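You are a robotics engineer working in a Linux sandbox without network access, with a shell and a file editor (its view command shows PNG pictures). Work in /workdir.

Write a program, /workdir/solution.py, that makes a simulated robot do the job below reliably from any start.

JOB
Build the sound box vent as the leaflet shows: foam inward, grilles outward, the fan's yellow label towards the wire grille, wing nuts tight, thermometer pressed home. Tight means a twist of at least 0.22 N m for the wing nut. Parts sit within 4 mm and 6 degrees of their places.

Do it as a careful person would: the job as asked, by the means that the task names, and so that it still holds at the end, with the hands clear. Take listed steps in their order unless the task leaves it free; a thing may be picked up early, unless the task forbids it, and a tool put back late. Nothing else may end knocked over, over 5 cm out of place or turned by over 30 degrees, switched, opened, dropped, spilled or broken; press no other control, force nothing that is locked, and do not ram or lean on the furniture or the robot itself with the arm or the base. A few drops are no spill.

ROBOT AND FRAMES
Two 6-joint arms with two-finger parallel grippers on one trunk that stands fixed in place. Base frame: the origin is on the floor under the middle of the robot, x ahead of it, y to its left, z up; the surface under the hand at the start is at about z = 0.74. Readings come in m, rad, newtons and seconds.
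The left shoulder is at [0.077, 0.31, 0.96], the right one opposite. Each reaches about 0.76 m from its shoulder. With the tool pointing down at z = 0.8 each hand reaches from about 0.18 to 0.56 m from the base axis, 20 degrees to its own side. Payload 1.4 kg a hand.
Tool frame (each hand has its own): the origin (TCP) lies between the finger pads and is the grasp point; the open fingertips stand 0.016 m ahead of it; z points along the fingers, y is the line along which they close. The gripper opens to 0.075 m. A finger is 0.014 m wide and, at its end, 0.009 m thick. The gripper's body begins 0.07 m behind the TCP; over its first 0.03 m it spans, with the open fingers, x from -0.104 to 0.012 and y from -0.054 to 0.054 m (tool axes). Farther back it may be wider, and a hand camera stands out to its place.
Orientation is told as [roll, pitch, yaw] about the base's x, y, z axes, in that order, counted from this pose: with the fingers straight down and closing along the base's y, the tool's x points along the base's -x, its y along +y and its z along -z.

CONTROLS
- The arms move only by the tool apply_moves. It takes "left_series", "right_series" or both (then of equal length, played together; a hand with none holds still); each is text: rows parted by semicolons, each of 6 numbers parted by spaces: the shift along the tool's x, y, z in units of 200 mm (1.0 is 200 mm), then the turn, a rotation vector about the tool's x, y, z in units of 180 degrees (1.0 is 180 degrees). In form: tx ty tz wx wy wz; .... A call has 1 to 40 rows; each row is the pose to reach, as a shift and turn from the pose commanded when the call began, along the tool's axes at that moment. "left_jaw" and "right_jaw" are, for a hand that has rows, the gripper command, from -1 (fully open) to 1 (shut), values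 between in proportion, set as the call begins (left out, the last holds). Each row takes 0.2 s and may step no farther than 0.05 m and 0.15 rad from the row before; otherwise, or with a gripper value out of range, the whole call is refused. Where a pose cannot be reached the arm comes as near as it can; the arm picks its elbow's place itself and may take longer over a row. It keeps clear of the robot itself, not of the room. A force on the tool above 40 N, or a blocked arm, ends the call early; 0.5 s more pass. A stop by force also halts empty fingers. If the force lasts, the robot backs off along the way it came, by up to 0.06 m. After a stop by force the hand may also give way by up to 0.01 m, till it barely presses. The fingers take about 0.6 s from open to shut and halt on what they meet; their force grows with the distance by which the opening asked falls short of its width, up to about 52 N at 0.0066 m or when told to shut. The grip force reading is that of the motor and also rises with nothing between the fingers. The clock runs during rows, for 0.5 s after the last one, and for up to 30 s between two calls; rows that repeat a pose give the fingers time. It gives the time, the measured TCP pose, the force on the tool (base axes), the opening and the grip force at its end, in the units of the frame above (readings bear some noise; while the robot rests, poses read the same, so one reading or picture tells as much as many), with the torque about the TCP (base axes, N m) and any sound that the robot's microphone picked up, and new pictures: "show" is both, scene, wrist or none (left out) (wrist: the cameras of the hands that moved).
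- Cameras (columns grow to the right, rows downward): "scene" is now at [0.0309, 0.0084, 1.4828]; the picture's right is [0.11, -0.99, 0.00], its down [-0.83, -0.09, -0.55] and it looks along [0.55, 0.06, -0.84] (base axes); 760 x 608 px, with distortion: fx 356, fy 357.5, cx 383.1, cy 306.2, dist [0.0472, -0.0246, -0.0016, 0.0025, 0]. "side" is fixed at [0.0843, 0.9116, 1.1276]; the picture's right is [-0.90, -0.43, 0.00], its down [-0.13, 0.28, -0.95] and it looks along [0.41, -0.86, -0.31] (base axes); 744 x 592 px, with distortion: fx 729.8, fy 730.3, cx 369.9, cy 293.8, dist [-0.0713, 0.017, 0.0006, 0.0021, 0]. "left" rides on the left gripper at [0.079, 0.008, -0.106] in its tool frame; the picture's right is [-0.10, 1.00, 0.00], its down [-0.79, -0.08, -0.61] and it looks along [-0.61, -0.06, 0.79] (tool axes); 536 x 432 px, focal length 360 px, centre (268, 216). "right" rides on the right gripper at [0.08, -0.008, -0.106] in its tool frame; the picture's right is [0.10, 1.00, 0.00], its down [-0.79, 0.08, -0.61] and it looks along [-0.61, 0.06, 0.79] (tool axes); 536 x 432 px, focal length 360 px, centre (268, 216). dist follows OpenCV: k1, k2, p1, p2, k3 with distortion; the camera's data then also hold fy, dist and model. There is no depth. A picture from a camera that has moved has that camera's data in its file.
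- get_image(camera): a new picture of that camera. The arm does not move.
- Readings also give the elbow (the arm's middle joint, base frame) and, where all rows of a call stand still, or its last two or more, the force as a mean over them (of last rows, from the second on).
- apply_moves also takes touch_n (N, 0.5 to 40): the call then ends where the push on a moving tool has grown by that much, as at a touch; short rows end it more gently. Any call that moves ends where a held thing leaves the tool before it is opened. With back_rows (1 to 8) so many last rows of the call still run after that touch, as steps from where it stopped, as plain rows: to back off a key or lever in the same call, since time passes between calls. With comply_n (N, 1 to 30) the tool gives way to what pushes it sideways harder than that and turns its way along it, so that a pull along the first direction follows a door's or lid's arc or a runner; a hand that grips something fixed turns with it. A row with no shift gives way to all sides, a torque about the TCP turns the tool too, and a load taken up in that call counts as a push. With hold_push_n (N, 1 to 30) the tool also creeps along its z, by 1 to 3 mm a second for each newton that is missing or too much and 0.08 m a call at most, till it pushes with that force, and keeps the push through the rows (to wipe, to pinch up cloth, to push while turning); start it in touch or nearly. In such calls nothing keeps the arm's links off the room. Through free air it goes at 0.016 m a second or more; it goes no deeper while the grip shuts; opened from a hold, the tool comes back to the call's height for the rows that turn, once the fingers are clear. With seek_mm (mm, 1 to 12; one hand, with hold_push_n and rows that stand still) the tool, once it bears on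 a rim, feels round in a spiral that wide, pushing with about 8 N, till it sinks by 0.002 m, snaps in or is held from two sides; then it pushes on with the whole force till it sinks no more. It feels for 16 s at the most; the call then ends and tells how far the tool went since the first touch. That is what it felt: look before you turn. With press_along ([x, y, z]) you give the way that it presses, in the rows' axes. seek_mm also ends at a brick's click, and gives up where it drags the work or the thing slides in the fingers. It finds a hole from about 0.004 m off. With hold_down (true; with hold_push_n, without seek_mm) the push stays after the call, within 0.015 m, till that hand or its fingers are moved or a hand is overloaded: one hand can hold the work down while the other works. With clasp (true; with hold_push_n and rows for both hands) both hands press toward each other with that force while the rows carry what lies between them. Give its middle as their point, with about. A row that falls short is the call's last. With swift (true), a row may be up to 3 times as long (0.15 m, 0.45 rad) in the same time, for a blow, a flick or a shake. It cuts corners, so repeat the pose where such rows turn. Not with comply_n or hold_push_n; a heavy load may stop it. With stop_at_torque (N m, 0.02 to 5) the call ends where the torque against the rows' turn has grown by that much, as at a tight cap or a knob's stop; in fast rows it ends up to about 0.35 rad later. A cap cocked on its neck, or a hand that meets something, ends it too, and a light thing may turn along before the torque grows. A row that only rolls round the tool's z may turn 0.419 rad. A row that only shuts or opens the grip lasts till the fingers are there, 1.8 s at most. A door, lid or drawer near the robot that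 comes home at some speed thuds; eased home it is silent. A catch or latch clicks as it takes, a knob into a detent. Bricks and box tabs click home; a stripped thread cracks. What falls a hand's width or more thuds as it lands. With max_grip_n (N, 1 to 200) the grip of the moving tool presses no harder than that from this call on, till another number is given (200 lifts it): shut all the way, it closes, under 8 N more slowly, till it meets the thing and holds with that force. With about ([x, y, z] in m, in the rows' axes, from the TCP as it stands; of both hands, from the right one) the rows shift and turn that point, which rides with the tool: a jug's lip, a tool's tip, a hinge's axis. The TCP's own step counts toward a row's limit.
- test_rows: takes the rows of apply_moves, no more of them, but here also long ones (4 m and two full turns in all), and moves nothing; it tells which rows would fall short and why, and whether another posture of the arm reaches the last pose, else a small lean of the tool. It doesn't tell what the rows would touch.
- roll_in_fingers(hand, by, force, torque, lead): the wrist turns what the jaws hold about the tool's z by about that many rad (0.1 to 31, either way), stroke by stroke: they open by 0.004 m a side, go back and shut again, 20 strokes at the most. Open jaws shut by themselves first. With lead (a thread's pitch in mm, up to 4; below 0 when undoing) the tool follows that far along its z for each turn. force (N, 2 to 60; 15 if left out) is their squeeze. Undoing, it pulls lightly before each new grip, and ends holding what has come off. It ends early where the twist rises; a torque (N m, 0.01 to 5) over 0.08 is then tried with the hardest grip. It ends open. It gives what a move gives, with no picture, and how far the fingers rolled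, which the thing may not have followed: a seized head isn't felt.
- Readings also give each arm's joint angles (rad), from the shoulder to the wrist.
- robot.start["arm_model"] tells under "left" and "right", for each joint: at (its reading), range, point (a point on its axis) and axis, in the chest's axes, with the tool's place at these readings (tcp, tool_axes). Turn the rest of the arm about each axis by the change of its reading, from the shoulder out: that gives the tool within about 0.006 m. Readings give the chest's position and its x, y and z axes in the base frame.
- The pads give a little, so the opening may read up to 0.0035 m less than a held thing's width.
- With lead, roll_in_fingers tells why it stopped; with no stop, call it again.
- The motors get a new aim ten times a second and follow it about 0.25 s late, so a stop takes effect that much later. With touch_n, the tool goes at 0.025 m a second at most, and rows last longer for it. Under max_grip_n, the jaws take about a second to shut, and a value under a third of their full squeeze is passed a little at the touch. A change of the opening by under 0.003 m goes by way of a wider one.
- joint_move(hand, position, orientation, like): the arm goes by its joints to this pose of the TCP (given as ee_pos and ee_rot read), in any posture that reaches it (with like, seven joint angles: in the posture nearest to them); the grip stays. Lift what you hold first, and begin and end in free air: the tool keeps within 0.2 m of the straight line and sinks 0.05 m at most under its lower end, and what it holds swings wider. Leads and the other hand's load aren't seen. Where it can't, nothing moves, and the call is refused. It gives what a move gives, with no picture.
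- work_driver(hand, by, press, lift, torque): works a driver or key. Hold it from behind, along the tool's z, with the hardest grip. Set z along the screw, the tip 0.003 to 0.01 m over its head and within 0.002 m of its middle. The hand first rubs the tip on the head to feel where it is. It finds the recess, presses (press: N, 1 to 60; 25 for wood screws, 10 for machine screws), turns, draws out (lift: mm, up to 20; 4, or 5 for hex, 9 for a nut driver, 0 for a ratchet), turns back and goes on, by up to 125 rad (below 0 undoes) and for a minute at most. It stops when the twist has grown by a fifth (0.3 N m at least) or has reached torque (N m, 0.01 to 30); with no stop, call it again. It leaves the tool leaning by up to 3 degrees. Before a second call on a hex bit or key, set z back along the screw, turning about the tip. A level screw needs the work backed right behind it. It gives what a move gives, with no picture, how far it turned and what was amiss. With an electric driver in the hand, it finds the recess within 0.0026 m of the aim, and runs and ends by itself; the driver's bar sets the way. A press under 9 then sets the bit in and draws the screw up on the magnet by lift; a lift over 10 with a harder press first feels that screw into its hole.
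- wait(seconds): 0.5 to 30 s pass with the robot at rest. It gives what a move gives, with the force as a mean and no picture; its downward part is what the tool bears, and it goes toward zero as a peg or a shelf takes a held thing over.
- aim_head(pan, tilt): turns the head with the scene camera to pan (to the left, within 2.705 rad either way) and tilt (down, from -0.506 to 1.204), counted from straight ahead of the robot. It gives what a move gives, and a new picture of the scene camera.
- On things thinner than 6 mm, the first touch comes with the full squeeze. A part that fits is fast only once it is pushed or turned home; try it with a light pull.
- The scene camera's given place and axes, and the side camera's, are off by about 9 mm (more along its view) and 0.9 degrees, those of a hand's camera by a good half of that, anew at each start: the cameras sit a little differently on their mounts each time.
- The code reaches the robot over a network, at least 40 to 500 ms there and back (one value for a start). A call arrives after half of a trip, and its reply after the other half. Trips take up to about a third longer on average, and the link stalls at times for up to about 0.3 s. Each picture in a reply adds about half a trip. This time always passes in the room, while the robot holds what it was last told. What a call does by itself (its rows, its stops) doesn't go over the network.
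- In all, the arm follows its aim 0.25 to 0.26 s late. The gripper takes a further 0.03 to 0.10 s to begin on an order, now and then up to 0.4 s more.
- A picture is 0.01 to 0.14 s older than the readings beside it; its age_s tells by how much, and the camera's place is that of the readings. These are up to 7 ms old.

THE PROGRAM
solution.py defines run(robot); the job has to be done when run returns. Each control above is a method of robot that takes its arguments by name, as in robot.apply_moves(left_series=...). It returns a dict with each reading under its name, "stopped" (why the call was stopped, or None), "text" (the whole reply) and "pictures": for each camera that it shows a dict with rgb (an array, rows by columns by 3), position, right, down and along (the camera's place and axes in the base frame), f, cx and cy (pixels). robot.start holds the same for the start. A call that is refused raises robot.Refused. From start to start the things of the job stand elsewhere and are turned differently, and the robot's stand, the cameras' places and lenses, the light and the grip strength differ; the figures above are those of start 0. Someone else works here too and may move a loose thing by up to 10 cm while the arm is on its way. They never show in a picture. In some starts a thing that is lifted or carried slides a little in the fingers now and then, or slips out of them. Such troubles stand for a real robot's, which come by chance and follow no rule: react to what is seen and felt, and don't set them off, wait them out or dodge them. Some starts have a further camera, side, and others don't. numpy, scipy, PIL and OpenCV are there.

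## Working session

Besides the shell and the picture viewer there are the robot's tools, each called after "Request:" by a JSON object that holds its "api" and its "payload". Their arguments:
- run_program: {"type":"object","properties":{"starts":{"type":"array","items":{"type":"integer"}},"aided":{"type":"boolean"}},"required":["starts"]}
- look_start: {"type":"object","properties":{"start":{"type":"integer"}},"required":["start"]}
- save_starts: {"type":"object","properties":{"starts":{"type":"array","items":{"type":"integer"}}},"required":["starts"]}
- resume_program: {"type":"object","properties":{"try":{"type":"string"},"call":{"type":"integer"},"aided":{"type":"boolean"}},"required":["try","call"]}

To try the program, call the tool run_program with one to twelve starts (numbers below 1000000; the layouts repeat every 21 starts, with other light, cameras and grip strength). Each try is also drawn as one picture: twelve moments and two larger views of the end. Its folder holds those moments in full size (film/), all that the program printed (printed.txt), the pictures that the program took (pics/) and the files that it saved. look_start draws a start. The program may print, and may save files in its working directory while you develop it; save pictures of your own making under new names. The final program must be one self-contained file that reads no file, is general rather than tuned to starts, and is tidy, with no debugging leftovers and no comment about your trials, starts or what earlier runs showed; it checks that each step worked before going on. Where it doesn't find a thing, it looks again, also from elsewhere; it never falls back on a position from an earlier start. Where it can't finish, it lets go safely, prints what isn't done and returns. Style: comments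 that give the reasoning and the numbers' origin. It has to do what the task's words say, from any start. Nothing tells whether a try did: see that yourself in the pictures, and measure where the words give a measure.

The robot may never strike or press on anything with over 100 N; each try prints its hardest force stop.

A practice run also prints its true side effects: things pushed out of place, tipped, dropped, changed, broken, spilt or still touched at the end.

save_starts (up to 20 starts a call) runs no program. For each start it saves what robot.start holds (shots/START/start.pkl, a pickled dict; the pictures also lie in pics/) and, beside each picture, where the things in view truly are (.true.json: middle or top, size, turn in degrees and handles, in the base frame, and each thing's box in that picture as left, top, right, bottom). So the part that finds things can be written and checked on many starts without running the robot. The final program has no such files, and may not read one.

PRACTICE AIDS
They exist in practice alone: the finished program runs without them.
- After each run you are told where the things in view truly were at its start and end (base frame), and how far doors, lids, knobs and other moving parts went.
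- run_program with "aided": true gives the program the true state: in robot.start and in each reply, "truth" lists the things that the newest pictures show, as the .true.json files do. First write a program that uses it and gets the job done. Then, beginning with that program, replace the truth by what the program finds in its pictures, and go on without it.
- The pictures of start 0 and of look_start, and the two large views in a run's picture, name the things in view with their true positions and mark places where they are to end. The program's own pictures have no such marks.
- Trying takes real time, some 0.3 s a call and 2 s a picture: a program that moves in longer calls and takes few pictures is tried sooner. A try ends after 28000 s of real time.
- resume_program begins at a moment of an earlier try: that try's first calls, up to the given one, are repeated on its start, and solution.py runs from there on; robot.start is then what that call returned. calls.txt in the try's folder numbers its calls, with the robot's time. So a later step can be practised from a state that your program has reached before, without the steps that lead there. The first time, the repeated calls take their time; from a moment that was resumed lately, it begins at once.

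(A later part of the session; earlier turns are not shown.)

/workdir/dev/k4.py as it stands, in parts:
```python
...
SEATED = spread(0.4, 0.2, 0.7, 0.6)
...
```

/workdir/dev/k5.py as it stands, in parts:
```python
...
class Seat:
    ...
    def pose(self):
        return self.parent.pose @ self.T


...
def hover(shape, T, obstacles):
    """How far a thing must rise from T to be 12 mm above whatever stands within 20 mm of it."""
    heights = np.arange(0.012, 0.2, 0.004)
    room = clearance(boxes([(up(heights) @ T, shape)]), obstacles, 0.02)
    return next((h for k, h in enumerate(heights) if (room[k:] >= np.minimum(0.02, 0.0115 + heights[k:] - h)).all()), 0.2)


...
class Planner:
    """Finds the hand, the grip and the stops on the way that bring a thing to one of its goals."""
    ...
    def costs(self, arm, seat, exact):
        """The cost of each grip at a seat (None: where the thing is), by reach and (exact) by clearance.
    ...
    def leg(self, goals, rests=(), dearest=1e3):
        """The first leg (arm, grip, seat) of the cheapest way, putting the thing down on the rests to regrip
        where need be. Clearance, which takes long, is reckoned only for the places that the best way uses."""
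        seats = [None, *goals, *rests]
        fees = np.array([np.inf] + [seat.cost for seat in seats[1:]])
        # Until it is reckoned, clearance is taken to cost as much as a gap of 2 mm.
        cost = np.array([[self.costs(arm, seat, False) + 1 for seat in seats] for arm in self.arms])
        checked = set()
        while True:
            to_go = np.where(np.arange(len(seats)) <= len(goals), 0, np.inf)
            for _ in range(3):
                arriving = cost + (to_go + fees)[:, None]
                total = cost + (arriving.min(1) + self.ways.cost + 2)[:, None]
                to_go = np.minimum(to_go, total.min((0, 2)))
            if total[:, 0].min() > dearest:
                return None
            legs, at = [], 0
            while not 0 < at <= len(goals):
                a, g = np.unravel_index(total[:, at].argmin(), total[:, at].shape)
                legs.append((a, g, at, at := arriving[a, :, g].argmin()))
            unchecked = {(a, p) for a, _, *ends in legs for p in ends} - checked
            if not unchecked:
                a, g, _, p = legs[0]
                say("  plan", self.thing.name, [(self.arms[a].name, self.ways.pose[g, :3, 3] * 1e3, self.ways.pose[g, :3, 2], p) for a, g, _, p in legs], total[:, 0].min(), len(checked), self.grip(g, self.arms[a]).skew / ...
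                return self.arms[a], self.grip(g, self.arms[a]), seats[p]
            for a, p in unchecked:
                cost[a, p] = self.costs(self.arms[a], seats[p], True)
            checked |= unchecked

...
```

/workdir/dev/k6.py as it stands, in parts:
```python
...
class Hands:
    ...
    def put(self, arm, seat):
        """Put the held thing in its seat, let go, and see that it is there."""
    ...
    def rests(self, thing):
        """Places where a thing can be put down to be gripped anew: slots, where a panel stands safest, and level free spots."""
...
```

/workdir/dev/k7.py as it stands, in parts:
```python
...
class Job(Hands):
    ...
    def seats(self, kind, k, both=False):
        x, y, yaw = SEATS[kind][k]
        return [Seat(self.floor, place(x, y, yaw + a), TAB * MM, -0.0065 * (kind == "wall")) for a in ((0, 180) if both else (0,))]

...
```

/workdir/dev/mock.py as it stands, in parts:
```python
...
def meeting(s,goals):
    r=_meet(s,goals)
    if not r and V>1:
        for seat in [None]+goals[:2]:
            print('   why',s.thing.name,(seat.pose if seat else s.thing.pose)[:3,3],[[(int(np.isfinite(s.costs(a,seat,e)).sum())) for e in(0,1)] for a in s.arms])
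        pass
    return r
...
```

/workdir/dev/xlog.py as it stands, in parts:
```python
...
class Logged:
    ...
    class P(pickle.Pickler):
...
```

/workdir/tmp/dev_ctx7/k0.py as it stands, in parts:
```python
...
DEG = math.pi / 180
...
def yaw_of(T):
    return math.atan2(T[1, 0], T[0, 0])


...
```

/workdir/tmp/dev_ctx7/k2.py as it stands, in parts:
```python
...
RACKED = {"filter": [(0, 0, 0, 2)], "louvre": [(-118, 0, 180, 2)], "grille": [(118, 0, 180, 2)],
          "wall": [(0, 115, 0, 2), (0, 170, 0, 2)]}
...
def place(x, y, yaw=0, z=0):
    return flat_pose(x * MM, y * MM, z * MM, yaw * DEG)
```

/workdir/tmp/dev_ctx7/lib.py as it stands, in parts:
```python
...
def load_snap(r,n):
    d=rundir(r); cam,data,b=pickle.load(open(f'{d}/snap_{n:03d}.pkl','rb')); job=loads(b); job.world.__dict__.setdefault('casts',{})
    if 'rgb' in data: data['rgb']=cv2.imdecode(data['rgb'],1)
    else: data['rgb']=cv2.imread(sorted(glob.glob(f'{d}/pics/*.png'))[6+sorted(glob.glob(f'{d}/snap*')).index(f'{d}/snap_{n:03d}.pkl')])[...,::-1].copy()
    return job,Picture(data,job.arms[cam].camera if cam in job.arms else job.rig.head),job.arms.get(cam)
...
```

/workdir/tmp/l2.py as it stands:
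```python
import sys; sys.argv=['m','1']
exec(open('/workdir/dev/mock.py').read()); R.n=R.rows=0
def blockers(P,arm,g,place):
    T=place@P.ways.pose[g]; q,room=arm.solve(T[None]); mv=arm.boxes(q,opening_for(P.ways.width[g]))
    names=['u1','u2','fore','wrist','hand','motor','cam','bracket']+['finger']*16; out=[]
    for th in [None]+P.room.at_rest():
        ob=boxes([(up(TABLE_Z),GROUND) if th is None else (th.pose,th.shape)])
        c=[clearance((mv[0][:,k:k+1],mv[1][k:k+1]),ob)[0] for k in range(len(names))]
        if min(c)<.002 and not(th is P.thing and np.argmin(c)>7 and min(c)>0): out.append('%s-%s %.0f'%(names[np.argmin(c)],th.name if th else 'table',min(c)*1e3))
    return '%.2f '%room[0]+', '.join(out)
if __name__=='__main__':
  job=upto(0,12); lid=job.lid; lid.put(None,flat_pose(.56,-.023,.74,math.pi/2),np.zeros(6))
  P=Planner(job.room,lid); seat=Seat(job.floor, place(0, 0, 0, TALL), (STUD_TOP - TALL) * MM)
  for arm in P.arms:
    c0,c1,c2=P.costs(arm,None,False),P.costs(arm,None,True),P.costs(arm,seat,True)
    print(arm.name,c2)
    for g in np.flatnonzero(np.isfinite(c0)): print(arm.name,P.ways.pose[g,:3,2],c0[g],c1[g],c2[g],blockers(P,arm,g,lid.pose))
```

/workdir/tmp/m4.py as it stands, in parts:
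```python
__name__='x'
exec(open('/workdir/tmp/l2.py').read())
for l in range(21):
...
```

```bash
cd /workdir; export OMP_NUM_THREADS=1 OPENBLAS_NUM_THREADS=1; cat dev/mock.py | cut -c1-240; cat mockall.sh tmp/pl.sh; grep -v "glance\|@\|confirm" runs/025_start133/out.txt | cut -c1-170 | sed -n '12,75p'
```

```text
# kinematic dry run of the whole job on true layouts: python mock.py verbose layouts...
exec(open('/workdir/dev/lib.py').read()); exec(open('/workdir/dev/truth.py').read())
V=int(sys.argv[1]); _s=say; L=[]
def say(*a):
    if V>1 or 'TROUBLE' in a[0] or V and ('plan' in a[0] or 'meeting' in a[0]): _s(*a)
import types
def tell(*a): pass
class R:
    n=0
    def __init__(s,l): s.start=pickle.load(open(f'/workdir/shots/{l}/start.pkl','rb'))
def setq(arm,q,w=None):
    arm.q=np.array(q); arm.command=arm.q.copy()
    if w is not None: arm.width=w
    for node,T in zip(arm.links+[arm.hand],arm_links(arm.name,arm.q)): node.read=T
    for node,side in zip(arm.fingers,(1,-1)): node.read=pose([0,side*arm.width/2,0])
def follow(arm,path,learn=True,jaw=None,**o):
    R.n+=1; R.rows+=len(path)+4
    if jaw is not None: arm.jaw=jaw
    setq(arm,path[-1],jaw if jaw else None if jaw is None else arm.want); return {'stopped':0,'t':0,arm.name+'_wrist_torque':[0,0,1]}
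Arm.follow=follow; Arm.relax=lambda a:0
def set_jaw(a,w,**o): a.jaw=w; setq(a,a.q,w or a.want); R.n+=1; R.rows+=6
Arm.set_jaw=set_jaw
_close=Hands.close
def close(s,arm,thing,grip,force=200): arm.want=grip.width; _close(s,arm,thing,grip,force); L.append(thing.name[:3]+arm.name[0].upper())
Hands.close=close
Hands.review=Job.inspect=lambda s:0; Hands.glance=lambda s,*a: types.SimpleNamespace(share=1); Hands.confirm=lambda s,*a: True; Hands.overview=lambda s: None
_find=Room.find; Room.find=lambda s,*a: 3; fit=lambda *a,**k: 1; hunt=lambda *a,**k: 1; World.note=()
def locate(s,thing,seats=()):
    thing.sure=True
    arm=s.arms["left" if middle(thing)[1] > 0 else "right"]; s.view(arm,middle(thing),min(0.19 + thing.shape.radius, 0.32))
Hands.locate=locate
TRIES=2; SEED=int(os.environ.get('SEED',0)); ONLY=eval(os.environ.get('ONLY','None'))
TH={0:(.385,-.407,3,None),1:(.432,-.422,0,None),2:(.507,-.584,0,None),3:(.555,-.283,1,None),4:(.556,-.447,0,None),5:(.65,-.27,0,None),6:(.685,-.185,0,90),7:(.5,-.58,0,None),8:(.75,-.29,0,90),9:(.55,-.295,0,-90),
 10:(.685,-.19,0,None),11:(.635,-.128,0,0),12:(.64,-.56,0,-90),13:(.342,-.305,1,None),16:(.65,-.23,0,-90),18:(.378,-.55,0,None),19:(.74,-.103,0,180),20:(.383,-.39,0,None)}
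def build(l):
    job=Job(R(l)); job.seated={}; job.winders=[]; room=job.room; D=layout(l)
    pic=Picture(job.rig.robot.start['pictures']['scene'],job.rig.head); job.rig.head.read=camera_pose(job.rig.robot.start['pictures']['scene']); room.find_table(pic)
    for a in job.arms.values(): setq(a,ik(a.name,park_pose(a.name))[0]); a.camera.T=np.eye(4)
    def P(t,z): return flat_pose(*t['centre'][:2],z,t['yaw']*DEG)
    rack=room.add('rack',None,P(D['blue dust filter'][0],.758)); b=np.array([t['centre'] for t in D['rubber buffer']]); c=b.mean(0); d=b[b[:,1].argmax()]-b[b[:,1].argmin()]
    tray=room.add('tray',None,flat_pose(*c[:2],.778,math.atan2(d[1],d[0])-math.pi/2)@pose([.075,0,0]))
    for board,C in((rack,RACKED),(tray,ON_TRAY)):
        for n,pl in C.items():
            for at in pl: room.add(n,board,place(*at))
    job.floor=room.add('floor',None,P(D['vent floor'][0],.758)); job.lid=room.add('lid',None,P(D['vent lid'][0],.74))
    room.add('leaflet',None,flat_pose(job.lid.pose[0,3]+.115,job.lid.pose[1,3]+.07,.74,0)@pose(R=turn(1,LEAFLET_LEAN)))
    for n,k in(('fan','cooling fan'),('baffle','foam baffle')):
        for t in D[k]:
            T=P(t,0)@pose(R=turn(0,t['tilt']*DEG))@pose(R=turn(2,math.pi*(n=='fan'))); T[:3,3]=t['centre']-T[:3,:3]@SHAPES[n].centre; room.add(n,None,T)
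    rnd=np.random.default_rng(l+SEED); at=TH.get(l) or (*(tray.pose@pose([[.17,.06,0],[0,-.17,0],[.21,0,0]][l%3]))[:2,3],0,None)
    for k in range(400):
        T=flat_pose(0,0,0,rnd.uniform(0,7) if at[3] is None else (at[3]+rnd.normal()*25)*DEG)@attitudes('thermometer')[at[2] or SEED%2]; T[:2,3]+=at[:2]-carry(T,SHAPES['thermometer'].centre)[:2]+rnd.normal(size=2)*(.002+k*.0002)
        if clearance(boxes([(up(.004)@T[None],SHAPES['thermometer'])]),room.obstacles())[0]>-.001: break
    room.add('thermometer',None,T)
    return job
_meet=Planner.meeting
def meeting(s,goals):
    r=_meet(s,goals)
    if not r and V>1:
        for seat in [None]+goals[:2]:
            print('   why',s.thing.name,(seat.pose if seat else s.thing.pose)[:3,3],[[(int(np.isfinite(s.costs(a,seat,e)).sum())) for e in(0,1)] for a in s.arms])
        pass
    return r
class Stop(Exception): pass
Planner.meeting=meeting
_rake=Hands.rake
def rake(s,t): L.append('RAKE'); _rake(s,t)
Hands.rake=rake; _su=Hands.stand_up
def su(s,t):
    r=_su(s,t)
    if r: L.append('STAND'); c=middle(t); t.put(None,flat_pose(c[0]-.04,c[1],.752,s.room.things['tray'][0].pose[1,0]+math.pi/2),np.zeros(6))
    return r
Hands.stand_up=su; Job.read_wings=lambda s,w: w.note(SEATED); _ho=Hands.hand_over
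def ho(s,*a): L.append('OVER'); _ho(s,*a)
Hands.hand_over=ho
_bring=Hands.bring
def tele(s,thing,goals,finish=None): thing.put(goals[0].parent,goals[0].T,SEATED); thing.sure=True
def upto(l,n):
    job=build(l); Hands.bring=tele
    for k,step in list(enumerate(job.steps()))[2:n]:
        if k==12: tele(job,job.lid,[Seat(job.floor,place(0,0,0,TALL))])
        elif k>16: job.room.things['nut'][(k-17)%4].put(job.floor,place(*STUDS[(k-17)%4],0,102),SEATED)
        elif k==2:
            try: step()
            except Trouble as e: print('drag',e)
        else: step()
    Hands.bring=_bring; return job
if __name__=='__main__' and len(sys.argv)>2:
  for l in map(int,sys.argv[2:]):
    R.n=R.rows=0; job=upto(l,ONLY[0] if ONLY else 0); L.clear(); t=time.time(); bad=[]
    for k,step in list(enumerate(job.steps()))[ONLY[0] if ONLY else 1:ONLY[1] if ONLY else None]:
        saved=job.world.save()
        try: step()
        except (Trouble,Stop,IndexError) as e:
            bad.append((k,str(e)))
            for a in job.arms.values(): a.held=None; setq(a,ik(a.name,park_pose(a.name))[0])
            if 2<k<17:
                job.world.restore(saved); Hands.bring=tele
                tele(job,job.lid,[Seat(job.floor,place(0,0,0,TALL))]) if k==12 else step()
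                Hands.bring=_bring
    print(l,' '.join(L),bad,'calls',R.n,'rows',R.rows,'cpu %.0f'%(time.time()-t),flush=True)
#!/bin/bash
# mockall.sh verbose layouts...
cd /workdir; export OMP_NUM_THREADS=1 OPENBLAS_NUM_THREADS=1; V=$1; shift
printf '%s\n' "$@" | xargs -P2 -I{} sh -c "python dev/mock.py $V {} > tmp/mock_{}.txt 2>&1"
for l in "$@"; do tail -1 tmp/mock_$l.txt | cut -c1-330; done
for l in "$@"; do echo -n "L$l"; grep "plan\|TROUBLE" tmp/mock_$l.txt | grep "${G:-.}" | sed -E 's/\[-?[0-9.]+ -?[0-9.]+ -?[0-9.]+\] (\[[^]]*\])/\1/g; s/plan //; s/  +/ /g' | cut -c1-130 | sed -E 's/TROUBLE (.*) [0-9]+$/T:\1/' | uniq -c | sed -E 's/^ +1 //' | awk 'NR<=26' | tr '\n' ';' | cut -c1-1500; echo; done
== step 1  call 4 cpu 41.82 t 5.80
== step 2  call 13 cpu 48.43 t 69.00
  plan drag [491.5 -28.8] 0.008 60 ([475.0 -28.8 -87.0])
  plan floor ((right [0.0 -74.0 9.0] [0.0 0.0 -1.0] 1)) 28.10 2 0
   width 0.0223 0.0221 grip off [-0.7 -0.4 0.9] [0.3 -0.2 -0.0]
   truth floor [483.0 -29.0 807.0] -88.00 0 belief off [-1.4 0.6 -0.9]
== step 3 (baffle 2) call 29 cpu 53.93 t 104.50
   find baffle False 2.54 (0.63 15719.81 8677.89) (2.95 3.04 0.09 1.04 1.83 2.92) 5113 [426.3 440.7 787.9] [0.0 0.0 1.0] 168.50
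   truth baffle [435.0 438.0 788.0] 168.00 0 belief off [-8.7 2.7 -0.1]
  plan baffle ((left [19.0 0.0 72.3] [-0.5 -0.0 -0.8] 2)) 4.09 2 0
   width 0.0199 0.021 grip off [0.1 0.4 -0.3] [-0.1 -0.0 -0.3]
   aim [1.0 -0.6 1.2] [0.4 -0.2 -0.2]
   down 6.48 [-2.9 3.3 8.8] [1.0 7.8 0.4] [0.2 1.7 2.8]
   down 9.10 [3.3 9.0 9.5] [1.4 1.4 0.1] [-4.5 3.3 1.6]
   down 9.29 [1.8 9.0 9.5] [1.2 0.7 -0.6] [-4.7 4.0 3.0]
   aim [-0.4 1.3 -2.5] [-0.2 0.2 0.1]
   down 3.93 [-0.7 0.5 6.1] [0.2 7.1 0.3] [-0.5 0.6 1.0]
   down 7.32 [2.0 9.4 7.8] [1.6 1.6 0.2] [-3.6 4.2 0.6]
   down 7.00 [1.3 9.4 7.1] [1.1 0.3 -0.5] [-5.1 3.4 2.6]
   aim [0.4 2.9 -2.5] [-0.2 -0.2 -0.1]
   aim [0.4 1.7 -2.4] [-0.2 -0.1 -0.0]
   aim [-0.5 0.2 -1.7] [0.0 0.2 -0.0]
   down 5.22 [-1.1 1.2 7.4] [-0.4 7.1 -0.3] [-1.1 1.7 2.0]
   down 7.75 [2.4 9.5 8.3] [1.5 1.7 -0.1] [-3.1 2.8 1.7]
   down 7.46 [1.5 9.4 7.6] [1.2 0.6 -0.7] [-5.3 3.4 2.4]
   aim [1.6 0.9 1.5] [-0.1 0.1 -0.1]
   aim [1.7 -1.2 -0.4] [0.3 -0.1 -0.1]
   aim [-0.9 0.7 -1.3] [-0.0 -0.1 0.1]
   down 3.78 [-2.7 1.0 6.0] [0.5 7.5 0.3] [0.2 1.5 1.4]
   down 8.40 [1.8 6.9 9.0] [1.2 2.0 0.3] [-3.8 4.0 2.1]
   down 8.11 [1.0 6.7 8.3] [0.9 0.7 -0.6] [-4.7 2.7 1.9]
  TROUBLE the baffle does not go home 80
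  plan baffle ((left [17.4 -0.1 73.7] [-0.5 0.0 -0.9] 2)) 3.22 2 0
   aim [-1.2 1.8 -0.4] [-0.2 0.0 -0.2]
   aim [2.8 -3.3 2.5] [0.5 -0.5 -0.5]
   aim [-2.6 -0.9 -2.9] [0.1 0.2 0.1]
   down 10.45 [-0.9 -1.1 12.6] [-0.1 7.1 0.1] [-3.3 2.6 2.8]
   down 7.03 [-3.0 2.8 9.2] [0.8 7.4 -0.2] [-2.5 3.4 1.7]
   down 9.75 [1.8 7.8 10.3] [1.5 1.7 0.0] [-4.3 3.1 1.8]
   down 9.46 [1.1 7.5 9.6] [1.0 0.6 -0.4] [-4.0 4.1 3.1]
   aim [2.4 -0.1 3.6] [0.1 -0.5 -0.2]
   aim [-0.6 0.1 -0.6] [0.0 0.2 0.2]
   down 5.33 [-2.1 1.9 7.5] [0.2 7.2 -0.2] [0.1 0.7 1.5]
   down 8.20 [1.8 5.8 8.8] [1.1 1.9 0.1] [-3.9 3.9 1.3]
   down 8.04 [0.2 6.1 8.3] [0.6 1.0 -0.5] [-4.1 3.4 3.2]
   aim [1.3 2.4 -4.7] [-0.4 0.1 0.0]
   aim [-0.3 1.3 -2.8] [-0.1 0.1 -0.2]
   down 5.56 [-1.7 1.7 7.8] [0.1 7.3 -0.0] [-1.7 1.9 3.1]
   down 8.74 [3.1 9.3 9.2] [1.5 1.5 -0.2] [-2.9 3.6 0.5]
   down 8.48 [2.0 9.0 8.7] [1.3 0.7 -0.8] [-4.8 4.0 2.1]
   aim [2.7 1.9 1.1] [-0.4 -0.4 0.1]
   aim [-3.0 0.4 -3.7] [-0.1 0.4 0.1]
   aim [0.1 -1.0 0.9] [0.1 -0.2 0.1]
   down 7.00 [-1.5 0.6 9.2] [0.1 7.4 0.1] [-0.8 1.6 1.9]
   down 1.35 [-1.5 0.2 3.6] [0.5 7.6 -0.3] [-1.9 2.0 1.3]
   down 1.20 [-0.6 0.5 1.8] [0.4 1.8 0.4] [-2.5 4.4 -0.3]
   down -2.28 [-2.2 -1.0 -2.0] [-0.3 0.8 0.1] [-3.4 3.9 -0.3]
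   lies [-1.4 0.4 -0.5] [-0.0 0.2 -0.5]
   truth baffle [497.0 -76.0 795.0] -179.00 0 belief off [-2.0 1.3 -1.1]
== step 4 (baffle 1) call 129 cpu 74.03 t 280.90
   find baffle False 2.53 (0.61 15348.16 8398.38) (3.03 3.01 0.48 1.32 1.68 3.00) 7489 [649.6 429.5 787.6] [0.0 0.0 1.0] 8.48
   truth baffle [656.0 424.0 788.0] 8.00 0 belief off [-6.4 5.5 -0.4]
  plan baffle ((left [-19.0 0.0 72.3] [0.5 0.0 -0.8] 1)) 4.10 2 0
   loosened after 0.42 0.44
```

```bash
cd /workdir; cat > tmp/ins.py <<'E'
import glob,re,collections
rows=[]
for f in sorted(glob.glob('runs/0[12]*/out.txt')):
    if f[5:8]<'016': continue
    kind=None; downs=[]; n=0; lean=None
    def flush(ok):
        global downs,n
        if len(downs) in(3,4) and kind in('baffle','fan','filter','louvre','grille','wall'): rows.append((f[5:-8],kind,n,len(downs)==4,ok,lean,downs)); n+=1
        downs=[]
    for l in open(f):
        w=l.split()
        if not w: continue
        if w[0]=='plan':
            flush(False); kind=w[1]; n=0; m=re.findall(r'\[([^]]*)\]',l); lean=m[1] if len(m)>1 else None
        elif w[0]=='down': downs.append([float(w[1])]+[float(v) for v in re.findall(r'\[([^]]*)\]',l)[0].split()[:2]])
        elif w[0] in('aim','TROUBLE'): flush(False)
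        elif w[0]=='lies': flush(True)
c=collections.Counter((r[3],r[4]) for r in rows); print('(swept,ok)',c)
for r in rows:
    if not r[4] or r[2]: print(r[0],r[1],r[2],'swept' if r[3] else '-----','OK' if r[4] else '--',r[5],' | '.join('%.1f y%.1f'%(d[0],d[2]) for d in r[6]))
print(sorted(round(r[6][0][0],1) for r in rows if r[4] and not r[3]))
print(sorted((round(r[6][0][0],1),round(r[6][1][0],1)) for r in rows if r[4] and r[3]))
E
python tmp/ins.py
```

```text
Traceback (most recent call last):
  File "/workdir/tmp/ins.py", line 15, in <module>
    elif w[0]=='down': downs.append([float(w[1])]+[float(v) for v in re.findall(r'\[([^]]*)\]',l)[0].split()[:2]])
                                     ~~~~~^^^^^^
ValueError: could not convert string to float: '[1.8'
```

```bash
cd /workdir; sed -i "s/elif w\[0\]=='down': downs/elif w[0]=='down' and w[1][0]!='[': downs/" tmp/ins.py; python tmp/ins.py
```

```text
(swept,ok) Counter({(True, False): 26, (True, True): 25, (False, True): 22, (False, False): 9})
022_start87 grille 0 swept -- -0.5 -0.0 -0.8 9.3 y1.9 | 9.6 y2.3 | 10.1 y3.4 | 9.9 y4.2
022_start87 grille 1 ----- OK -0.5 -0.0 -0.8 4.5 y1.6 | -1.7 y3.1 | -1.7 y4.1
022_start98 baffle 0 swept -- -0.5 -0.0 -0.8 5.7 y1.5 | 6.7 y3.9 | 5.5 y4.8 | 5.7 y6.2
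022_start98 baffle 1 swept OK -0.5 -0.0 -0.8 5.1 y1.1 | 9.6 y1.1 | 5.8 y0.8 | -4.0 y-1.4
022_start98 grille 0 swept -- -0.9 -0.0 -0.4 13.8 y4.3 | 8.5 y1.0 | 10.3 y0.7 | 10.7 y4.5
022_start98 grille 1 swept -- -0.9 -0.0 -0.4 10.1 y2.4 | 9.5 y0.9 | 8.4 y-1.3 | 9.1 y-1.1
022_start98 grille 2 swept -- -0.9 -0.0 -0.4 9.7 y2.6 | 20.1 y3.7 | -0.7 y-1.0 | -0.6 y-1.3
023_start108 louvre 0 swept -- 0.0 0.0 -1.0 6.6 y0.2 | 6.5 y0.6 | 7.5 y0.3 | 7.7 y-0.1
023_start108 louvre 1 swept -- 0.0 0.0 -1.0 8.4 y-0.1 | 8.5 y0.2 | 9.3 y-0.3 | 9.3 y-0.8
023_start108 louvre 2 ----- OK 0.0 0.0 -1.0 4.0 y2.3 | -0.5 y2.6 | -0.8 y2.4
023_start119 baffle 0 swept -- -0.3 -0.0 -1.0 8.0 y1.3 | -0.1 y2.2 | 7.0 y4.0 | 4.2 y2.1
023_start119 baffle 1 ----- -- -0.3 -0.0 -1.0 4.4 y1.1 | 6.5 y6.4 | 6.5 y6.2
023_start119 baffle 2 ----- -- -0.3 -0.0 -1.0 4.4 y0.2 | 7.1 y6.1 | 7.2 y5.7
023_start119 baffle 3 ----- -- -0.3 -0.0 -1.0 4.1 y1.3 | 6.4 y6.9 | 6.7 y6.3
023_start119 baffle 0 swept -- -0.3 0.0 -1.0 7.2 y1.4 | -0.2 y4.0 | 7.5 y7.5 | 7.3 y7.3
023_start119 baffle 1 swept -- -0.3 0.0 -1.0 5.8 y1.1 | 1.6 y0.7 | 6.6 y5.0 | 6.8 y7.2
023_start119 baffle 2 swept -- -0.3 0.0 -1.0 4.6 y0.9 | 9.6 y-3.3 | 7.0 y1.7 | 6.8 y2.7
023_start119 baffle 3 swept -- -0.3 0.0 -1.0 4.5 y1.2 | 2.0 y-0.1 | 6.8 y5.9 | 6.8 y7.3
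023_start119 baffle 0 swept -- -0.3 -0.0 -1.0 7.8 y1.1 | 1.4 y3.5 | 7.5 y6.8 | 7.8 y6.3
023_start119 baffle 1 swept -- -0.3 -0.0 -1.0 5.6 y1.3 | -0.1 y0.6 | 7.1 y8.0 | 7.1 y7.7
023_start119 baffle 2 swept OK -0.3 -0.0 -1.0 4.8 y1.6 | 5.2 y0.5 | 7.0 y3.1 | 2.4 y0.8
023_start119 baffle 0 swept -- -0.1 -0.0 -1.0 7.4 y0.6 | 0.8 y2.9 | 7.2 y6.4 | 7.3 y6.0
023_start119 baffle 1 swept OK -0.1 -0.0 -1.0 4.7 y0.5 | 6.1 y2.4 | 5.1 y1.2 | -0.5 y-1.0
023_start119 louvre 0 swept -- 0.0 0.0 -1.0 7.4 y-2.7 | 7.4 y-5.3 | 8.4 y-5.2 | 8.2 y-5.4
023_start119 louvre 1 swept -- 0.0 0.0 -1.0 8.5 y-2.6 | 8.3 y-1.3 | 8.8 y-2.0 | 7.6 y-2.6
023_start119 louvre 2 swept OK 0.0 0.0 -1.0 7.8 y-0.3 | 1.7 y0.1 | -0.8 y1.0 | -1.3 y0.2
023_start119 grille 0 swept -- -0.9 -0.0 -0.4 8.4 y1.7 | 9.4 y-1.5 | 9.1 y2.0 | 9.3 y8.2
023_start119 grille 1 swept -- -0.9 -0.0 -0.4 13.6 y4.1 | 13.0 y4.0 | 9.8 y6.2 | 9.7 y11.4
023_start119 grille 2 swept -- -0.9 -0.0 -0.4 13.0 y2.8 | 13.6 y3.7 | 9.9 y6.2 | 10.4 y11.5
023_start119 grille 3 swept -- -0.9 -0.0 -0.4 12.7 y4.1 | 13.1 y1.6 | 9.0 y6.0 | 9.2 y10.8
023_start119 grille 0 swept -- -0.9 0.0 -0.5 9.5 y2.9 | 9.0 y3.5 | 9.1 y7.0 | 9.2 y13.1
023_start119 grille 1 swept -- -0.9 0.0 -0.5 9.6 y2.6 | 10.2 y1.1 | 9.8 y7.5 | 10.0 y8.8
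023_start119 grille 2 swept -- -0.9 0.0 -0.5 9.6 y1.3 | 7.6 y2.1 | 10.4 y5.9 | 9.7 y5.7
023_start119 grille 3 swept -- -0.9 0.0 -0.5 12.4 y1.9 | 13.1 y8.0 | 10.9 y4.9 | 11.0 y4.4
025_start133 baffle 0 ----- -- -0.5 -0.0 -0.8 6.5 y3.3 | 9.1 y9.0 | 9.3 y9.0
025_start133 baffle 1 ----- -- -0.5 -0.0 -0.8 3.9 y0.5 | 7.3 y9.4 | 7.0 y9.4
025_start133 baffle 2 ----- -- -0.5 -0.0 -0.8 5.2 y1.2 | 7.8 y9.5 | 7.5 y9.4
025_start133 baffle 3 ----- -- -0.5 -0.0 -0.8 3.8 y1.0 | 8.4 y6.9 | 8.1 y6.7
025_start133 baffle 0 swept -- -0.5 0.0 -0.9 10.4 y-1.1 | 7.0 y2.8 | 9.8 y7.8 | 9.5 y7.5
025_start133 baffle 1 ----- -- -0.5 0.0 -0.9 5.3 y1.9 | 8.2 y5.8 | 8.0 y6.1
025_start133 baffle 2 ----- -- -0.5 0.0 -0.9 5.6 y1.7 | 8.7 y9.3 | 8.5 y9.0
025_start133 baffle 3 swept OK -0.5 0.0 -0.9 7.0 y0.6 | 1.4 y0.2 | 1.2 y0.5 | -2.3 y-1.0
[1.6, 2.5, 2.7, 3.2, 3.8, 3.9, 4.0, 4.0, 4.0, 4.1, 4.1, 4.1, 4.3, 4.4, 4.5, 4.5, 4.5, 6.5, 6.5, 7.8, 9.3, 11.5]
[(-15.1, -14.3), (4.6, 2.7), (4.6, 5.0), (4.7, 6.1), (4.8, 4.8), (4.8, 5.2), (5.0, 2.1), (5.0, 3.4), (5.0, 5.1), (5.0, 6.0), (5.1, 9.6), (5.3, 1.9), (5.5, 0.3), (5.5, 5.3), (5.9, 5.5), (6.0, 5.1), (6.4, 5.5), (6.5, 3.0), (7.0, 1.4), (7.7, 3.5), (7.8, 1.7), (7.8, 1.9), (8.2, 1.5), (9.6, 9.5), (14.1, 10.4)]
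```

```bash
cd /workdir; export OMP_NUM_THREADS=1 OPENBLAS_NUM_THREADS=1; mkdir -p tmp/dev_ctx8; cp dev/*.py tmp/dev_ctx8/
cat > tmp/w2.py <<'E'
exec(open('/workdir/dev/lib.py').read())
import time
def say(*a): print(*[np.round(x,2) if isinstance(x,(np.ndarray,float)) else x for x in a])
job,pic,arm=load_snap('025_start138',183)
W=job.room.things['wall']; seats=sorted(job.seats("wall", 0) + job.seats("wall", 1), key=lambda seat: seat.pose[0, 3])
t=time.time(); P=Planner(job.room,W[1]); print(P.meeting([seats[1]]) is not None, time.time()-t)
rack=job.room.things['rack'][0]
for i in (0,1):
  for j in (0,1):
    for k in (0,1): W[k].put(rack,place(*RACKED['wall'][k]),SEATED)
    print('--',i,j); t=time.time()
    Planner(job.room,W[i]).leg([seats[j]],job.rests(W[i])); W[i].put(job.floor,seats[j].T,SEATED)
    Planner(job.room,W[1-i]).leg([seats[1-j]],job.rests(W[1-i])); print(time.time()-t)
E
python tmp/w2.py
```

```text
False 2.874533176422119
-- 0 0
  plan wall [('left', array([-36. ,   2.2,  73. ]), array([ 0.28,  0.  , -0.96]), np.int64(1))] 3.05 2 0.0
3.1131958961486816
-- 0 1
  plan wall [('left', array([-48. ,   2.2,  73. ]), array([ 0.28,  0.  , -0.96]), np.int64(1))] 3.03 2 0.0
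3.6564884185791016
-- 1 0
  plan wall [('left', array([-48. ,   2.2,  73. ]), array([ 0.28,  0.  , -0.96]), np.int64(1))] 3.1 2 0.0
3.2132408618927
-- 1 1
  plan wall [('left', array([-36. ,   2.2,  73. ]), array([ 0.28,  0.  , -0.96]), np.int64(1))] 3.0 2 0.0
3.996424913406372
```

```bash
cd /workdir; export OMP_NUM_THREADS=1 OPENBLAS_NUM_THREADS=1
cat > tmp/w2.py <<'E'
exec(open('/workdir/dev/lib.py').read())
src=open('/workdir/tmp/l2.py').read(); exec(src[src.index('def blockers'):src.index("if __name__")])
job,pic,arm=load_snap('025_start138',183)
W=job.room.things['wall']; seats=sorted(job.seats("wall", 0) + job.seats("wall", 1), key=lambda seat: seat.pose[0, 3])
rack=job.room.things['rack'][0]
for k in (0,1): W[k].put(rack,place(*RACKED['wall'][k]),SEATED)
P=Planner(job.room,W[0]); rests=job.rests(W[0]); print(len(rests))
def show(c): 
    g=np.flatnonzero(np.isfinite(c)); a=np.degrees(np.arctan2(P.ways.pose[g,0,2],-P.ways.pose[g,2,2])); x=P.ways.pose[g,0,3]*1e3; f=P.ways.pose[g,1,1]
    return ' '.join('%+d:[%d x %.0f..%.0f a %.0f..%.0f]'%(s,(f*s>0).sum(),x[f*s>0].min(),x[f*s>0].max(),a[f*s>0].min(),a[f*s>0].max()) for s in(1,-1) if (f*s>0).any())
for s in [None]+seats+rests[:12]:
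    T=s.pose if s else W[0].pose
    print((T[:2,3]*1e3).round(),round(yaw_of(T)/DEG),'hover %.3f'%hover(W[0].shape,T,P.around),[show(P.costs(a,s,True)) for a in P.arms])
E
python tmp/w2.py
```

```text
4
[586. 349.] 1 hover 0.024 ['+1:[89 x -135..96 a 0..80]', '']
[368. -31.] -90 hover 0.128 ['+1:[81 x -96..96 a 0..64]', '-1:[103 x -96..96 a -64..8]']
[480. -31.] 90 hover 0.128 ['-1:[26 x 24..96 a -64..-24]', '+1:[47 x -96..96 a 16..64] -1:[8 x -36..24 a 8..24]']
[586. 349.] 1 hover 0.024 ['+1:[89 x -135..96 a 0..80]', '']
[586. 349.] -179 hover 0.024 ['-1:[84 x -96..135 a -80..0]', '']
[480. -31.] 90 hover 0.128 ['-1:[26 x 24..96 a -64..-24]', '+1:[47 x -96..96 a 16..64] -1:[8 x -36..24 a 8..24]']
[368. -31.] -90 hover 0.128 ['+1:[81 x -96..96 a 0..64]', '-1:[103 x -96..96 a -64..8]']
```

```bash
cd /workdir; export OMP_NUM_THREADS=1 OPENBLAS_NUM_THREADS=1; sed -i 's/say("  plan", self.thing.name, \[(self.arms\[a\].name, self.ways.pose\[g, :3, 3\] \* 1e3, self.ways.pose\[g, :3, 2\], p) for/say("  plan", self.thing.name, [(self.arms[a].name, self.ways.pose[g, :3, 3] * 1e3, self.ways.pose[g, :3, 2], seats[p].parent.name + "%.0f,%.0f,%.0f" % (*seats[p].pose[:2, 3] * 1e3, yaw_of(seats[p].pose) \/ DEG)) for/' dev/k5.py; time ONLY="(10,12)" ./mockall.sh 1 $(seq 0 20) >/dev/null; G="wall" sh tmp/pl.sh $(seq 0 20) | cut -c1-420
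```

```text
L0 wall ((left [0.1 0.0 -1.0] floor313,-9,-93)) 3.01 2 0; wall ((left [0.0 0.0 -1.0] table420,300,100) (left [-0.4 -0.0 -0.9] floor425,-15,87)) 7.18 3 0; wall ((left [-0.4 -0.0 -0.9] floor425,-15,87)) 3.24 2 0;

L1 wall ((left [0.1 0.0 -1.0] floor304,50,-90)) 3.11 2 0; wall ((left [0.4 0.0 -0.9] table495,350,80) (left [-0.1 -0.0 -1.0] floor416,50,90)) 7.18 3 0; wall ((left [-0.1 -0.0 -1.0] floor416,50,90)) 2.83 2 0;

L2 wall ((left [0.3 0.0 -1.0] floor329,-100,-90)) 3.17 2 0; wall ((left [0.1 0.0 -1.0] table395,100,0) (right [0.4 0.0 -0.9] floor441,-100,90)) 7.35 4 0; wall ((right [0.4 0.0 -0.9] floor441,-100,90)) 3.41 2 0;

L3 wall ((left [0.1 0.0 -1.0] floor329,100,-90)) 3.02 2 0; wall ((left [0.0 0.0 -1.0] floor441,100,90)) 3.31 2 0;

L4 wall ((left [0.3 0.0 -1.0] floor365,108,-99)) 3.20 2 0; wall ((left [0.4 0.0 -0.9] table495,425,100) (left [-0.1 -0.0 -1.0] floor475,90,81)) 7.76 3 0; wall ((left [-0.1 -0.0 -1.0] floor475,90,81)) 3.23 2 0;

L5 wall ((left [0.1 0.0 -1.0] floor304,-10,-90)) 3.10 2 0; wall ((left [0.4 0.0 -0.9] table495,300,80) (left [-0.3 -0.0 -1.0] floor416,-10,90)) 7.37 3 0; wall ((left [-0.3 -0.0 -1.0] floor416,-10,90)) 3.10 2 0;

L6 wall ((left [0.1 0.0 -1.0] floor354,33,-90)) 3.12 2 0; wall ((left [0.4 0.0 -0.9] table495,350,100) (left [-0.4 -0.0 -0.9] floor466,33,90)) 7.77 3 0; wall ((left [-0.4 -0.0 -0.9] floor466,33,90)) 3.44 2 0;

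L7 wall ((left [0.1 0.0 -1.0] floor349,-28,-90)) 3.11 2 0; wall ((left [0.3 0.0 -1.0] table495,275,100) (left [-0.5 -0.0 -0.8] floor461,-28,90)) 9.05 3 0; wall ((left [-0.5 -0.0 -0.8] floor461,-28,90)) 4.78 2 0;

L8 wall ((left [0.1 0.0 -1.0] floor349,-36,-90)) 3.14 2 0; wall ((left [0.3 0.0 -1.0] table520,275,100) (left [-0.5 -0.0 -0.8] floor461,-36,90)) 9.25 3 0; wall ((left [-0.5 -0.0 -0.8] floor461,-36,90)) 4.87 2 0;

L9 wall ((left [0.1 0.0 -1.0] floor304,-87,-90)) 3.07 2 0; wall ((left [0.0 0.0 -1.0] table420,300,100) (left [-0.5 -0.0 -0.8] floor416,-87,90)) 8.63 3 0; wall ((left [-0.5 -0.0 -0.8] floor416,-87,90)) 4.69 2 0;

L10 wall ((left [0.1 0.0 -1.0] floor309,102,-90)) 3.04 2 0; wall ((left [0.1 0.0 -1.0] floor421,102,90)) 6.98 2 0;

L11 wall ((left [0.1 0.0 -1.0] floor309,62,-90)) 3.09 2 0; wall ((left [0.4 0.0 -0.9] table470,400,-60) (left [-0.1 -0.0 -1.0] floor421,62,90)) 7.11 3 0; wall ((left [-0.1 -0.0 -1.0] floor421,62,90)) 2.81 2 0;

L12 wall ((left [0.1 0.0 -1.0] floor344,-28,-90)) 3.14 2 0; wall ((left [0.4 0.0 -0.9] table495,300,80) (left [-0.4 -0.0 -0.9] floor456,-28,90)) 8.85 3 0; wall ((left [-0.4 -0.0 -0.9] floor456,-28,90)) 4.56 2 0;

L13 wall ((left [0.1 0.0 -1.0] floor304,-63,-90)) 3.03 2 0; wall ((left [0.0 0.0 -1.0] table420,275,-100) (left [-0.4 -0.0 -0.9] floor416,-63,90)) 7.59 3 0; wall ((left [-0.4 -0.0 -0.9] floor416,-63,90)) 3.68 2 0;

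L14 wall ((left [0.1 0.0 -1.0] floor298,-86,-91)) 3.07 2 0; wall ((left [0.1 0.0 -1.0] table420,275,-100) (left [-0.4 -0.0 -0.9] floor410,-88,89)) 8.41 3 0; wall ((left [-0.4 -0.0 -0.9] floor410,-88,89)) 4.41 2 0;

L15 wall ((left [0.1 0.0 -1.0] floor320,-24,-92)) 3.02 2 0; wall ((left [0.1 0.0 -1.0] table420,350,100) (left [-0.4 -0.0 -0.9] floor432,-28,88)) 7.43 3 0; wall ((left [-0.4 -0.0 -0.9] floor432,-28,88)) 3.50 2 0;

L16 wall ((left [0.1 0.0 -1.0] floor304,50,-90)) 3.06 2 0; wall ((left [0.3 0.0 -1.0] table495,350,80) (left [-0.1 -0.0 -1.0] floor416,50,90)) 7.04 3 0; wall ((left [-0.1 -0.0 -1.0] floor416,50,90)) 2.83 2 0;

L17 wall ((left [0.1 0.0 -1.0] floor317,-4,-92)) 3.01 2 0; wall ((left [0.1 0.0 -1.0] table420,325,100) (left [-0.4 -0.0 -0.9] floor429,-8,88)) 7.16 3 0; wall ((left [-0.4 -0.0 -0.9] floor429,-8,88)) 3.22 2 0;

L18 wall ((left [0.3 0.0 -1.0] floor355,-101,-81)) 3.27 2 0; wall ((left [0.4 0.0 -0.9] table520,225,80) (left [-0.5 -0.0 -0.8] floor465,-83,99)) 10.15 3 0; wall ((left [-0.5 -0.0 -0.8] floor465,-83,99)) 5.78 2 0;

L19 wall ((left [0.3 0.0 -1.0] floor349,44,-90)) 3.02 2 0; wall ((left [0.4 0.0 -0.9] table470,425,100) (left [-0.3 -0.0 -1.0] floor461,44,90)) 7.62 3 0; wall ((left [-0.3 -0.0 -1.0] floor461,44,90)) 3.24 2 0;

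L20 wall ((left [0.1 0.0 -1.0] floor349,-38,-90)) 3.14 2 0; wall ((left [0.3 0.0 -1.0] table495,250,100) (left [-0.5 -0.0 -0.8] floor461,-38,90)) 9.23 3 0; wall ((left [-0.5 -0.0 -0.8] floor461,-38,90)) 4.85 2 0;

real	1m31.256s
user	2m21.078s
sys	0m21.091s
```

```bash
cd /workdir; for f in runs/01[5-9]*/out.txt runs/02*/out.txt; do s=$(echo $f | sed -E 's/.*start([0-9]+).*/\1/'); grep -m1 "find thermometer" $f | sed -E "s/^ +find thermometer False/L$((s%21)) s$s/; s/\([^)]*\) \([^)]*\) [0-9]+//" | cut -c1-70; done | sort -V | awk '{printf "%s%s", $0, (NR%2?"   |   ":"\n")}'; echo; grep -h "plan wall.*) (" runs/02[0-4]*/out.txt | cut -c1-150; grep -c "TROUBLE" runs/02*/out.txt
```

```text
L0 s63 3.27  [400.2 -417.9 760.5] [0.0 0.4 0.9] 172.61   |   L1 s64 0.93  [328.6 -434.6 753.3] [-0.8 -0.4 0.5] -65.44
L1 s85 1.55  [422.6 -420.2 760.3] [0.7 0.8 -0.0] 139.06   |   L2 s65 2.58  [512.9 -574.2 752.7] [-0.8 0.4 0.5] -115.58
L3 s45 3.16  [526.5 -288.0 762.7] [0.1 0.0 1.0] 30.50   |   L3 s87 2.40  [542.5 -288.7 759.2] [0.0 0.1 1.0] 127.85
L3 s87 3.12  [544.5 -284.1 761.0] [-0.0 -0.0 1.0] -12.68   |   L3 s108 3.23  [549.5 -271.1 759.9] [0.0 0.0 1.0] -119.72
L5 s68 1.36  [371.9 -579.9 760.3] [0.2 0.3 0.9] 159.39   |   L7 s70 1.13  [499.5 -583.2 752.2] [0.7 -0.3 0.6] 65.29
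L7 s133 1.31  [359.9 -60.2 765.7] [-1.0 0.1 -0.1] -92.92   |   L8 s71 1.03  [723.9 -112.9 768.7] [-0.2 0.2 0.9] -142.68
L12 s138 2.06  [642.0 -510.3 756.5] [-0.1 -0.0 1.0] -74.79   |   L13 s55 3.20  [354.2 -306.9 753.6] [-0.8 -0.0 0.5] -83.66
L13 s76 2.89  [353.3 -307.9 752.5] [-0.8 0.3 0.6] -111.11   |   L14 s98 1.23  [458.2 -600.0 756.2] [-0.3 -0.6 0.7] -36.65
L14 s119 1.45  [750.2 -187.1 764.3] [-0.4 0.1 0.9] -148.44   |   L19 s82 1.54  [398.0 -466.9 757.8] [-0.6 -0.2 0.7] -63.35

  plan wall ((left [0.0 2.2 75.0] [0.1 0.0 -1.0] 2) (left [48.0 2.2 75.0] [0.1 0.0 -1.0] 1)) 5.53 4 0
  plan wall ((left [0.0 2.2 75.0] [0.1 0.0 -1.0] 2) (left [60.0 2.2 75.0] [0.1 0.0 -1.0] 1)) 6.72 5 0
  plan wall ((left [0.0 2.2 75.0] [0.1 0.0 -1.0] 10) (left [0.0 2.2 75.0] [-0.3 -0.0 -1.0] 1)) 7.07 4 0
  plan wall ((left [0.0 2.2 75.0] [0.1 0.0 -1.0] 21) (left [24.0 2.2 75.0] [-0.5 -0.0 -0.8] 1)) 8.14 6 0
  plan wall ((left [0.0 2.2 75.0] [0.3 0.0 -1.0] 7) (left [0.0 2.2 75.0] [-0.3 -0.0 -1.0] 1)) 6.85 3 0
  plan wall ((left [0.0 2.2 75.0] [0.1 0.0 -1.0] 15) (left [24.0 2.2 75.0] [-0.4 -0.0 -0.9] 1)) 8.10 3 0
runs/020_start45/out.txt:36
runs/020_start55/out.txt:4
runs/021_start85/out.txt:7
runs/021_start87/out.txt:7
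runs/022_start87/out.txt:10
runs/022_start98/out.txt:8
runs/023_start108/out.txt:9
runs/023_start119/out.txt:14
runs/024_start108/out.txt:20
runs/025_start133/out.txt:8
runs/025_start138/out.txt:4
```

```bash
cd /workdir; cat > tmp/ins2.py <<'E'
import glob,re
for f in sorted(glob.glob('runs/02*/out.txt')):
    kind=None; out=[]; cur=[]
    for l in open(f):
        w=l.split()
        if not w: continue
        if w[0]=='plan': 
            if cur: out.append(kind+':'+' '.join(cur))
            kind=w[1]; cur=[]
        elif w[0]=='down' and kind in('lid','buffer','nut') and w[1][0]!='[':
            v=re.findall(r'\[([^]]*)\]',l)[0].split(); cur.append('%.0f(%s,%s)'%(float(w[1]),v[0],v[1]))
    if cur: out.append(kind+':'+' '.join(cur))
    print(f[5:-8],' | '.join(out)[:1100])
E
python tmp/ins2.py; grep -h TROUBLE runs/02[1-5]*/out.txt | sed -E 's/ [0-9]+$//' | sort | uniq -c | sort -rn
```

```text
020_start45 buffer:20(0.3,-0.8) 10(-1.3,-0.5) -4(-1.3,-0.4) | buffer:11(-0.7,1.2) -4(-1.0,1.2) | buffer:24(0.3,0.6) | buffer:21(0.8,5.7) 9(-0.2,0.8) -5(-0.5,0.2) | buffer:20(0.5,-0.0) 20(3.5,-2.4) 20(1.3,-2.1) | buffer:19(-0.1,-0.8) 16(-1.4,-0.3) -4(-1.2,-0.3) | buffer:12(0.3,2.1) -3(0.2,3.3) | nut:-0(-0.2,-1.2)
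020_start55 
021_start85 
021_start87 
022_start87 
022_start98 
023_start108 lid:21(-1.3,-1.0) -1(0.2,-1.3) | buffer:14(-0.2,0.9) -1(-0.8,1.0) | buffer:20(0.8,0.0) 21(-0.0,-0.1) 17(2.7,1.1) -1(3.1,1.4) | buffer:-1(-0.0,-0.1) -2(-1.1,0.6) | buffer:22(0.1,0.4) 21(0.1,-0.4) 14(1.6,1.4) -1(1.7,1.7) | buffer:-2(1.8,1.4) -2(1.7,1.8) | buffer:19(1.1,1.1) 20(0.5,1.4) 20(-0.1,1.2) 19(0.2,-0.0) 15(0.2,-0.3) -3(0.6,-0.2) | nut:9(-0.8,0.4) 9(0.0,-1.0) 2(0.0,-0.7) 2(0.4,-0.9) | nut:8(-2.0,-0.4) 10(-0.6,-1.9) 9(-0.1,-2.9) 8(0.5,-0.6) 8(-1.3,0.0) 9(0.1,-2.0) 8(0.1,-1.9) | nut:8(-0.1,1.3) 9(0.3,0.2) 9(-0.3,0.0) 8(1.0,-0.6) 8(-0.2,-0.1) 8(0.1,-0.5) 7(-0.5,0.6) | nut:8(0.3,2.8) 9(-0.9,-7.9) 7(1.4,1.2) 8(-0.7,0.4) 8(0.7,3.7) 8(-0.2,-0.4) 8(-0.4,1.2) | nut:7(-1.5,1.0) 8(-0.7,-0.7) 7(-1.0,1.7) 7(1.9,1.6) 7(-0.2,-1.9) 7(-0.8,0.7) 7(-0.4,0.0) | nut:7(0.5,-1.7) 7(1.0,-1.3) 7(-0.5,-1.5) 9(-1.3,-2.7) 10(0.5,-0.7) | nut:7(2.4,-1.2) | nut:8(-0.9,-0.4) 8(0.9,-1.6) 8(-1.4,0.4) 7(0.8,-1.8) 7(-0.6,-0.4) 8(0.6,-0.8) 7(-0.7,-0.8) | nut:7(0.8,-0.1) 8(0.5,-0.5) 8(0.5,-0.3) 8(-0.3,1.5) 7(-1.2,-0.0) 9(0.8,0.5) 7(-1.6,0.2) | nut:7(0.3,0.1) 7(-1.1,0.0) 6(0.3,-1.9) 6(-0.4,-1.1) 8(-0.1,-0.1) 8(-0.3,-
023_start119 lid:16(1.4,-0.7) -1(-0.8,0.4) | buffer:21(0.2,-1.6) 21(-0.9,1.8) 12(0.7,0.0) -2(0.8,0.5) | buffer:17(0.5,1.6) -1(-0.3,2.3) | buffer:17(-1.3,2.0) -1(-1.4,1.7) | buffer:23(-0.6,0.0) 13(0.3,0.3) 2(-0.2,0.9) | nut:1(0.1,-1.0) 1(0.1,-1.1) | nut:7(-1.0,-0.9) 5(0.1,-1.3) 8(-1.8,0.3) 8(-0.4,-1.9) 7(-0.9,0.8) 8(0.7,0.3) 6(-2.2,-0.8) | nut:6(0.1,-2.1) 5(-0.7,-0.8) 8(1.0,0.8) 8(0.7,0.3) 8(0.0,-1.0) 7(-0.3,-1.4) 7(0.3,-0.7) | nut:7(0.3,-0.8) 7(0.8,-0.8) 7(1.0,-0.6) 8(-0.3,-0.5) 8(0.7,-0.4) 8(0.6,-0.1) 8(1.7,-1.1) | nut:7(0.7,-0.9) 8(1.6,-1.9) 7(-0.9,-1.1) 7(-0.1,-0.4) 8(0.0,-2.0) 8(-0.2,1.0) 8(0.1,-0.9) | nut:8(-1.0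,-0.7) 6(-0.5,-0.7) 8(1.1,0.6) 8(0.8,-1.0) 9(-0.3,-1.2) 8(1.2,-0.7) | nut:16(-0.0,-2.3) 14(0.8,-4.0) 13(-0.4,-7.3) 11(1.0,-8.6) 7(1.9,-8.8) 11(0.9,-8.6) 7(4.6,-7.0) | nut:-5(-8.7,22.3) 0(-23.3,36.2)
024_start108 nut:4(-0.7,0.7) | nut:13(-1.8,0.3) 14(-0.2,-0.0) 14(-2.8,-1.0) 14(-1.9,-2.0) 13(-1.0,-3.2) 9(0.7,-3.0) 8(2.4,-2.3) | nut:12(0.9,1.5) 12(1.0,0.4) 12(0.3,1.9) 12(-1.0,-2.6) 12(-1.4,-3.7) 13(0.7,-0.3) 12(1.2,-0.7) | nut:12(-0.5,0.2) 13(-0.0,-1.0) 13(-0.6,-2.0) 12(-0.8,-2.0) 12(-0.2,-0.3) 11(0.2,-0.6) 11(-0.3,-0.1) | nut:13(-1.2,-0.9) 11(0.1,0.6) 11(0.6,0.3) 11(-0.1,0.1) 11(0.1,-1.3) 11(0.8,-0.8) 11(0.3,-0.2) | nut:-3(7.4,-3.4) -3(6.1,-3.2) | nut:11(0.3,-0.8) 11(0.1,-1.9) 10(0.2,0.5) 10(-0.8,1.1) 10(-0.2,-2.0) 10(0.4,0.5) 10(1.0,-0.2) | nut:10(-0.3,-1.2) 10(-0.0,-0.4) 10(1.2,0.8) 10(0.4,-0.4) 10(0.1,-1.7) 10(1.2,-0.2) 10(0.1,-0.9) | nut:11(-0.1,-0.9) 11(-0.0,-0.5) 11(-0.7,-0.7) 10(-0.8,-1.3) 10(0.3,-0.7) 10(-0.4,0.7) 10(0.3,-0.7) | nut:10(0.1,-0.3) 11(0.1,-1.8) 11(-1.2,-0.3) 11(-0.7,-0.0) 11(-0.6,-2.0) 11(0.5,0.6) 11(0.4,-2.2) | nut:11(-0.2,-2.3) 12(-0.2,-0.5) 11(0.1,-2.0) 12(0.1,0.2) 12(0.1,0.4) 12(-0.9,-0.8)
025_start133 
025_start138 
     23   TROUBLE the place does not show
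     22   TROUBLE the nut does not go home
     14   TROUBLE the wall does not show in the fingers
     11   TROUBLE the wall is held up on its way down
      4   TROUBLE the wall is not where it was
      3   TROUBLE the baffle does not go home
      2   TROUBLE the grille does not go home
      2   TROUBLE no way to bring the nut
      1   TROUBLE the nut is not where it was
      1   TROUBLE the louvre is held up on its way down
      1   TROUBLE the grille is not where it was
      1   TROUBLE the fingers have lost the nut
      1   TROUBLE the fingers did not get the baffle
      1   TROUBLE stopped in row 9 (left hand): the held thing left the tool; the commanded pose is now the measured one
```

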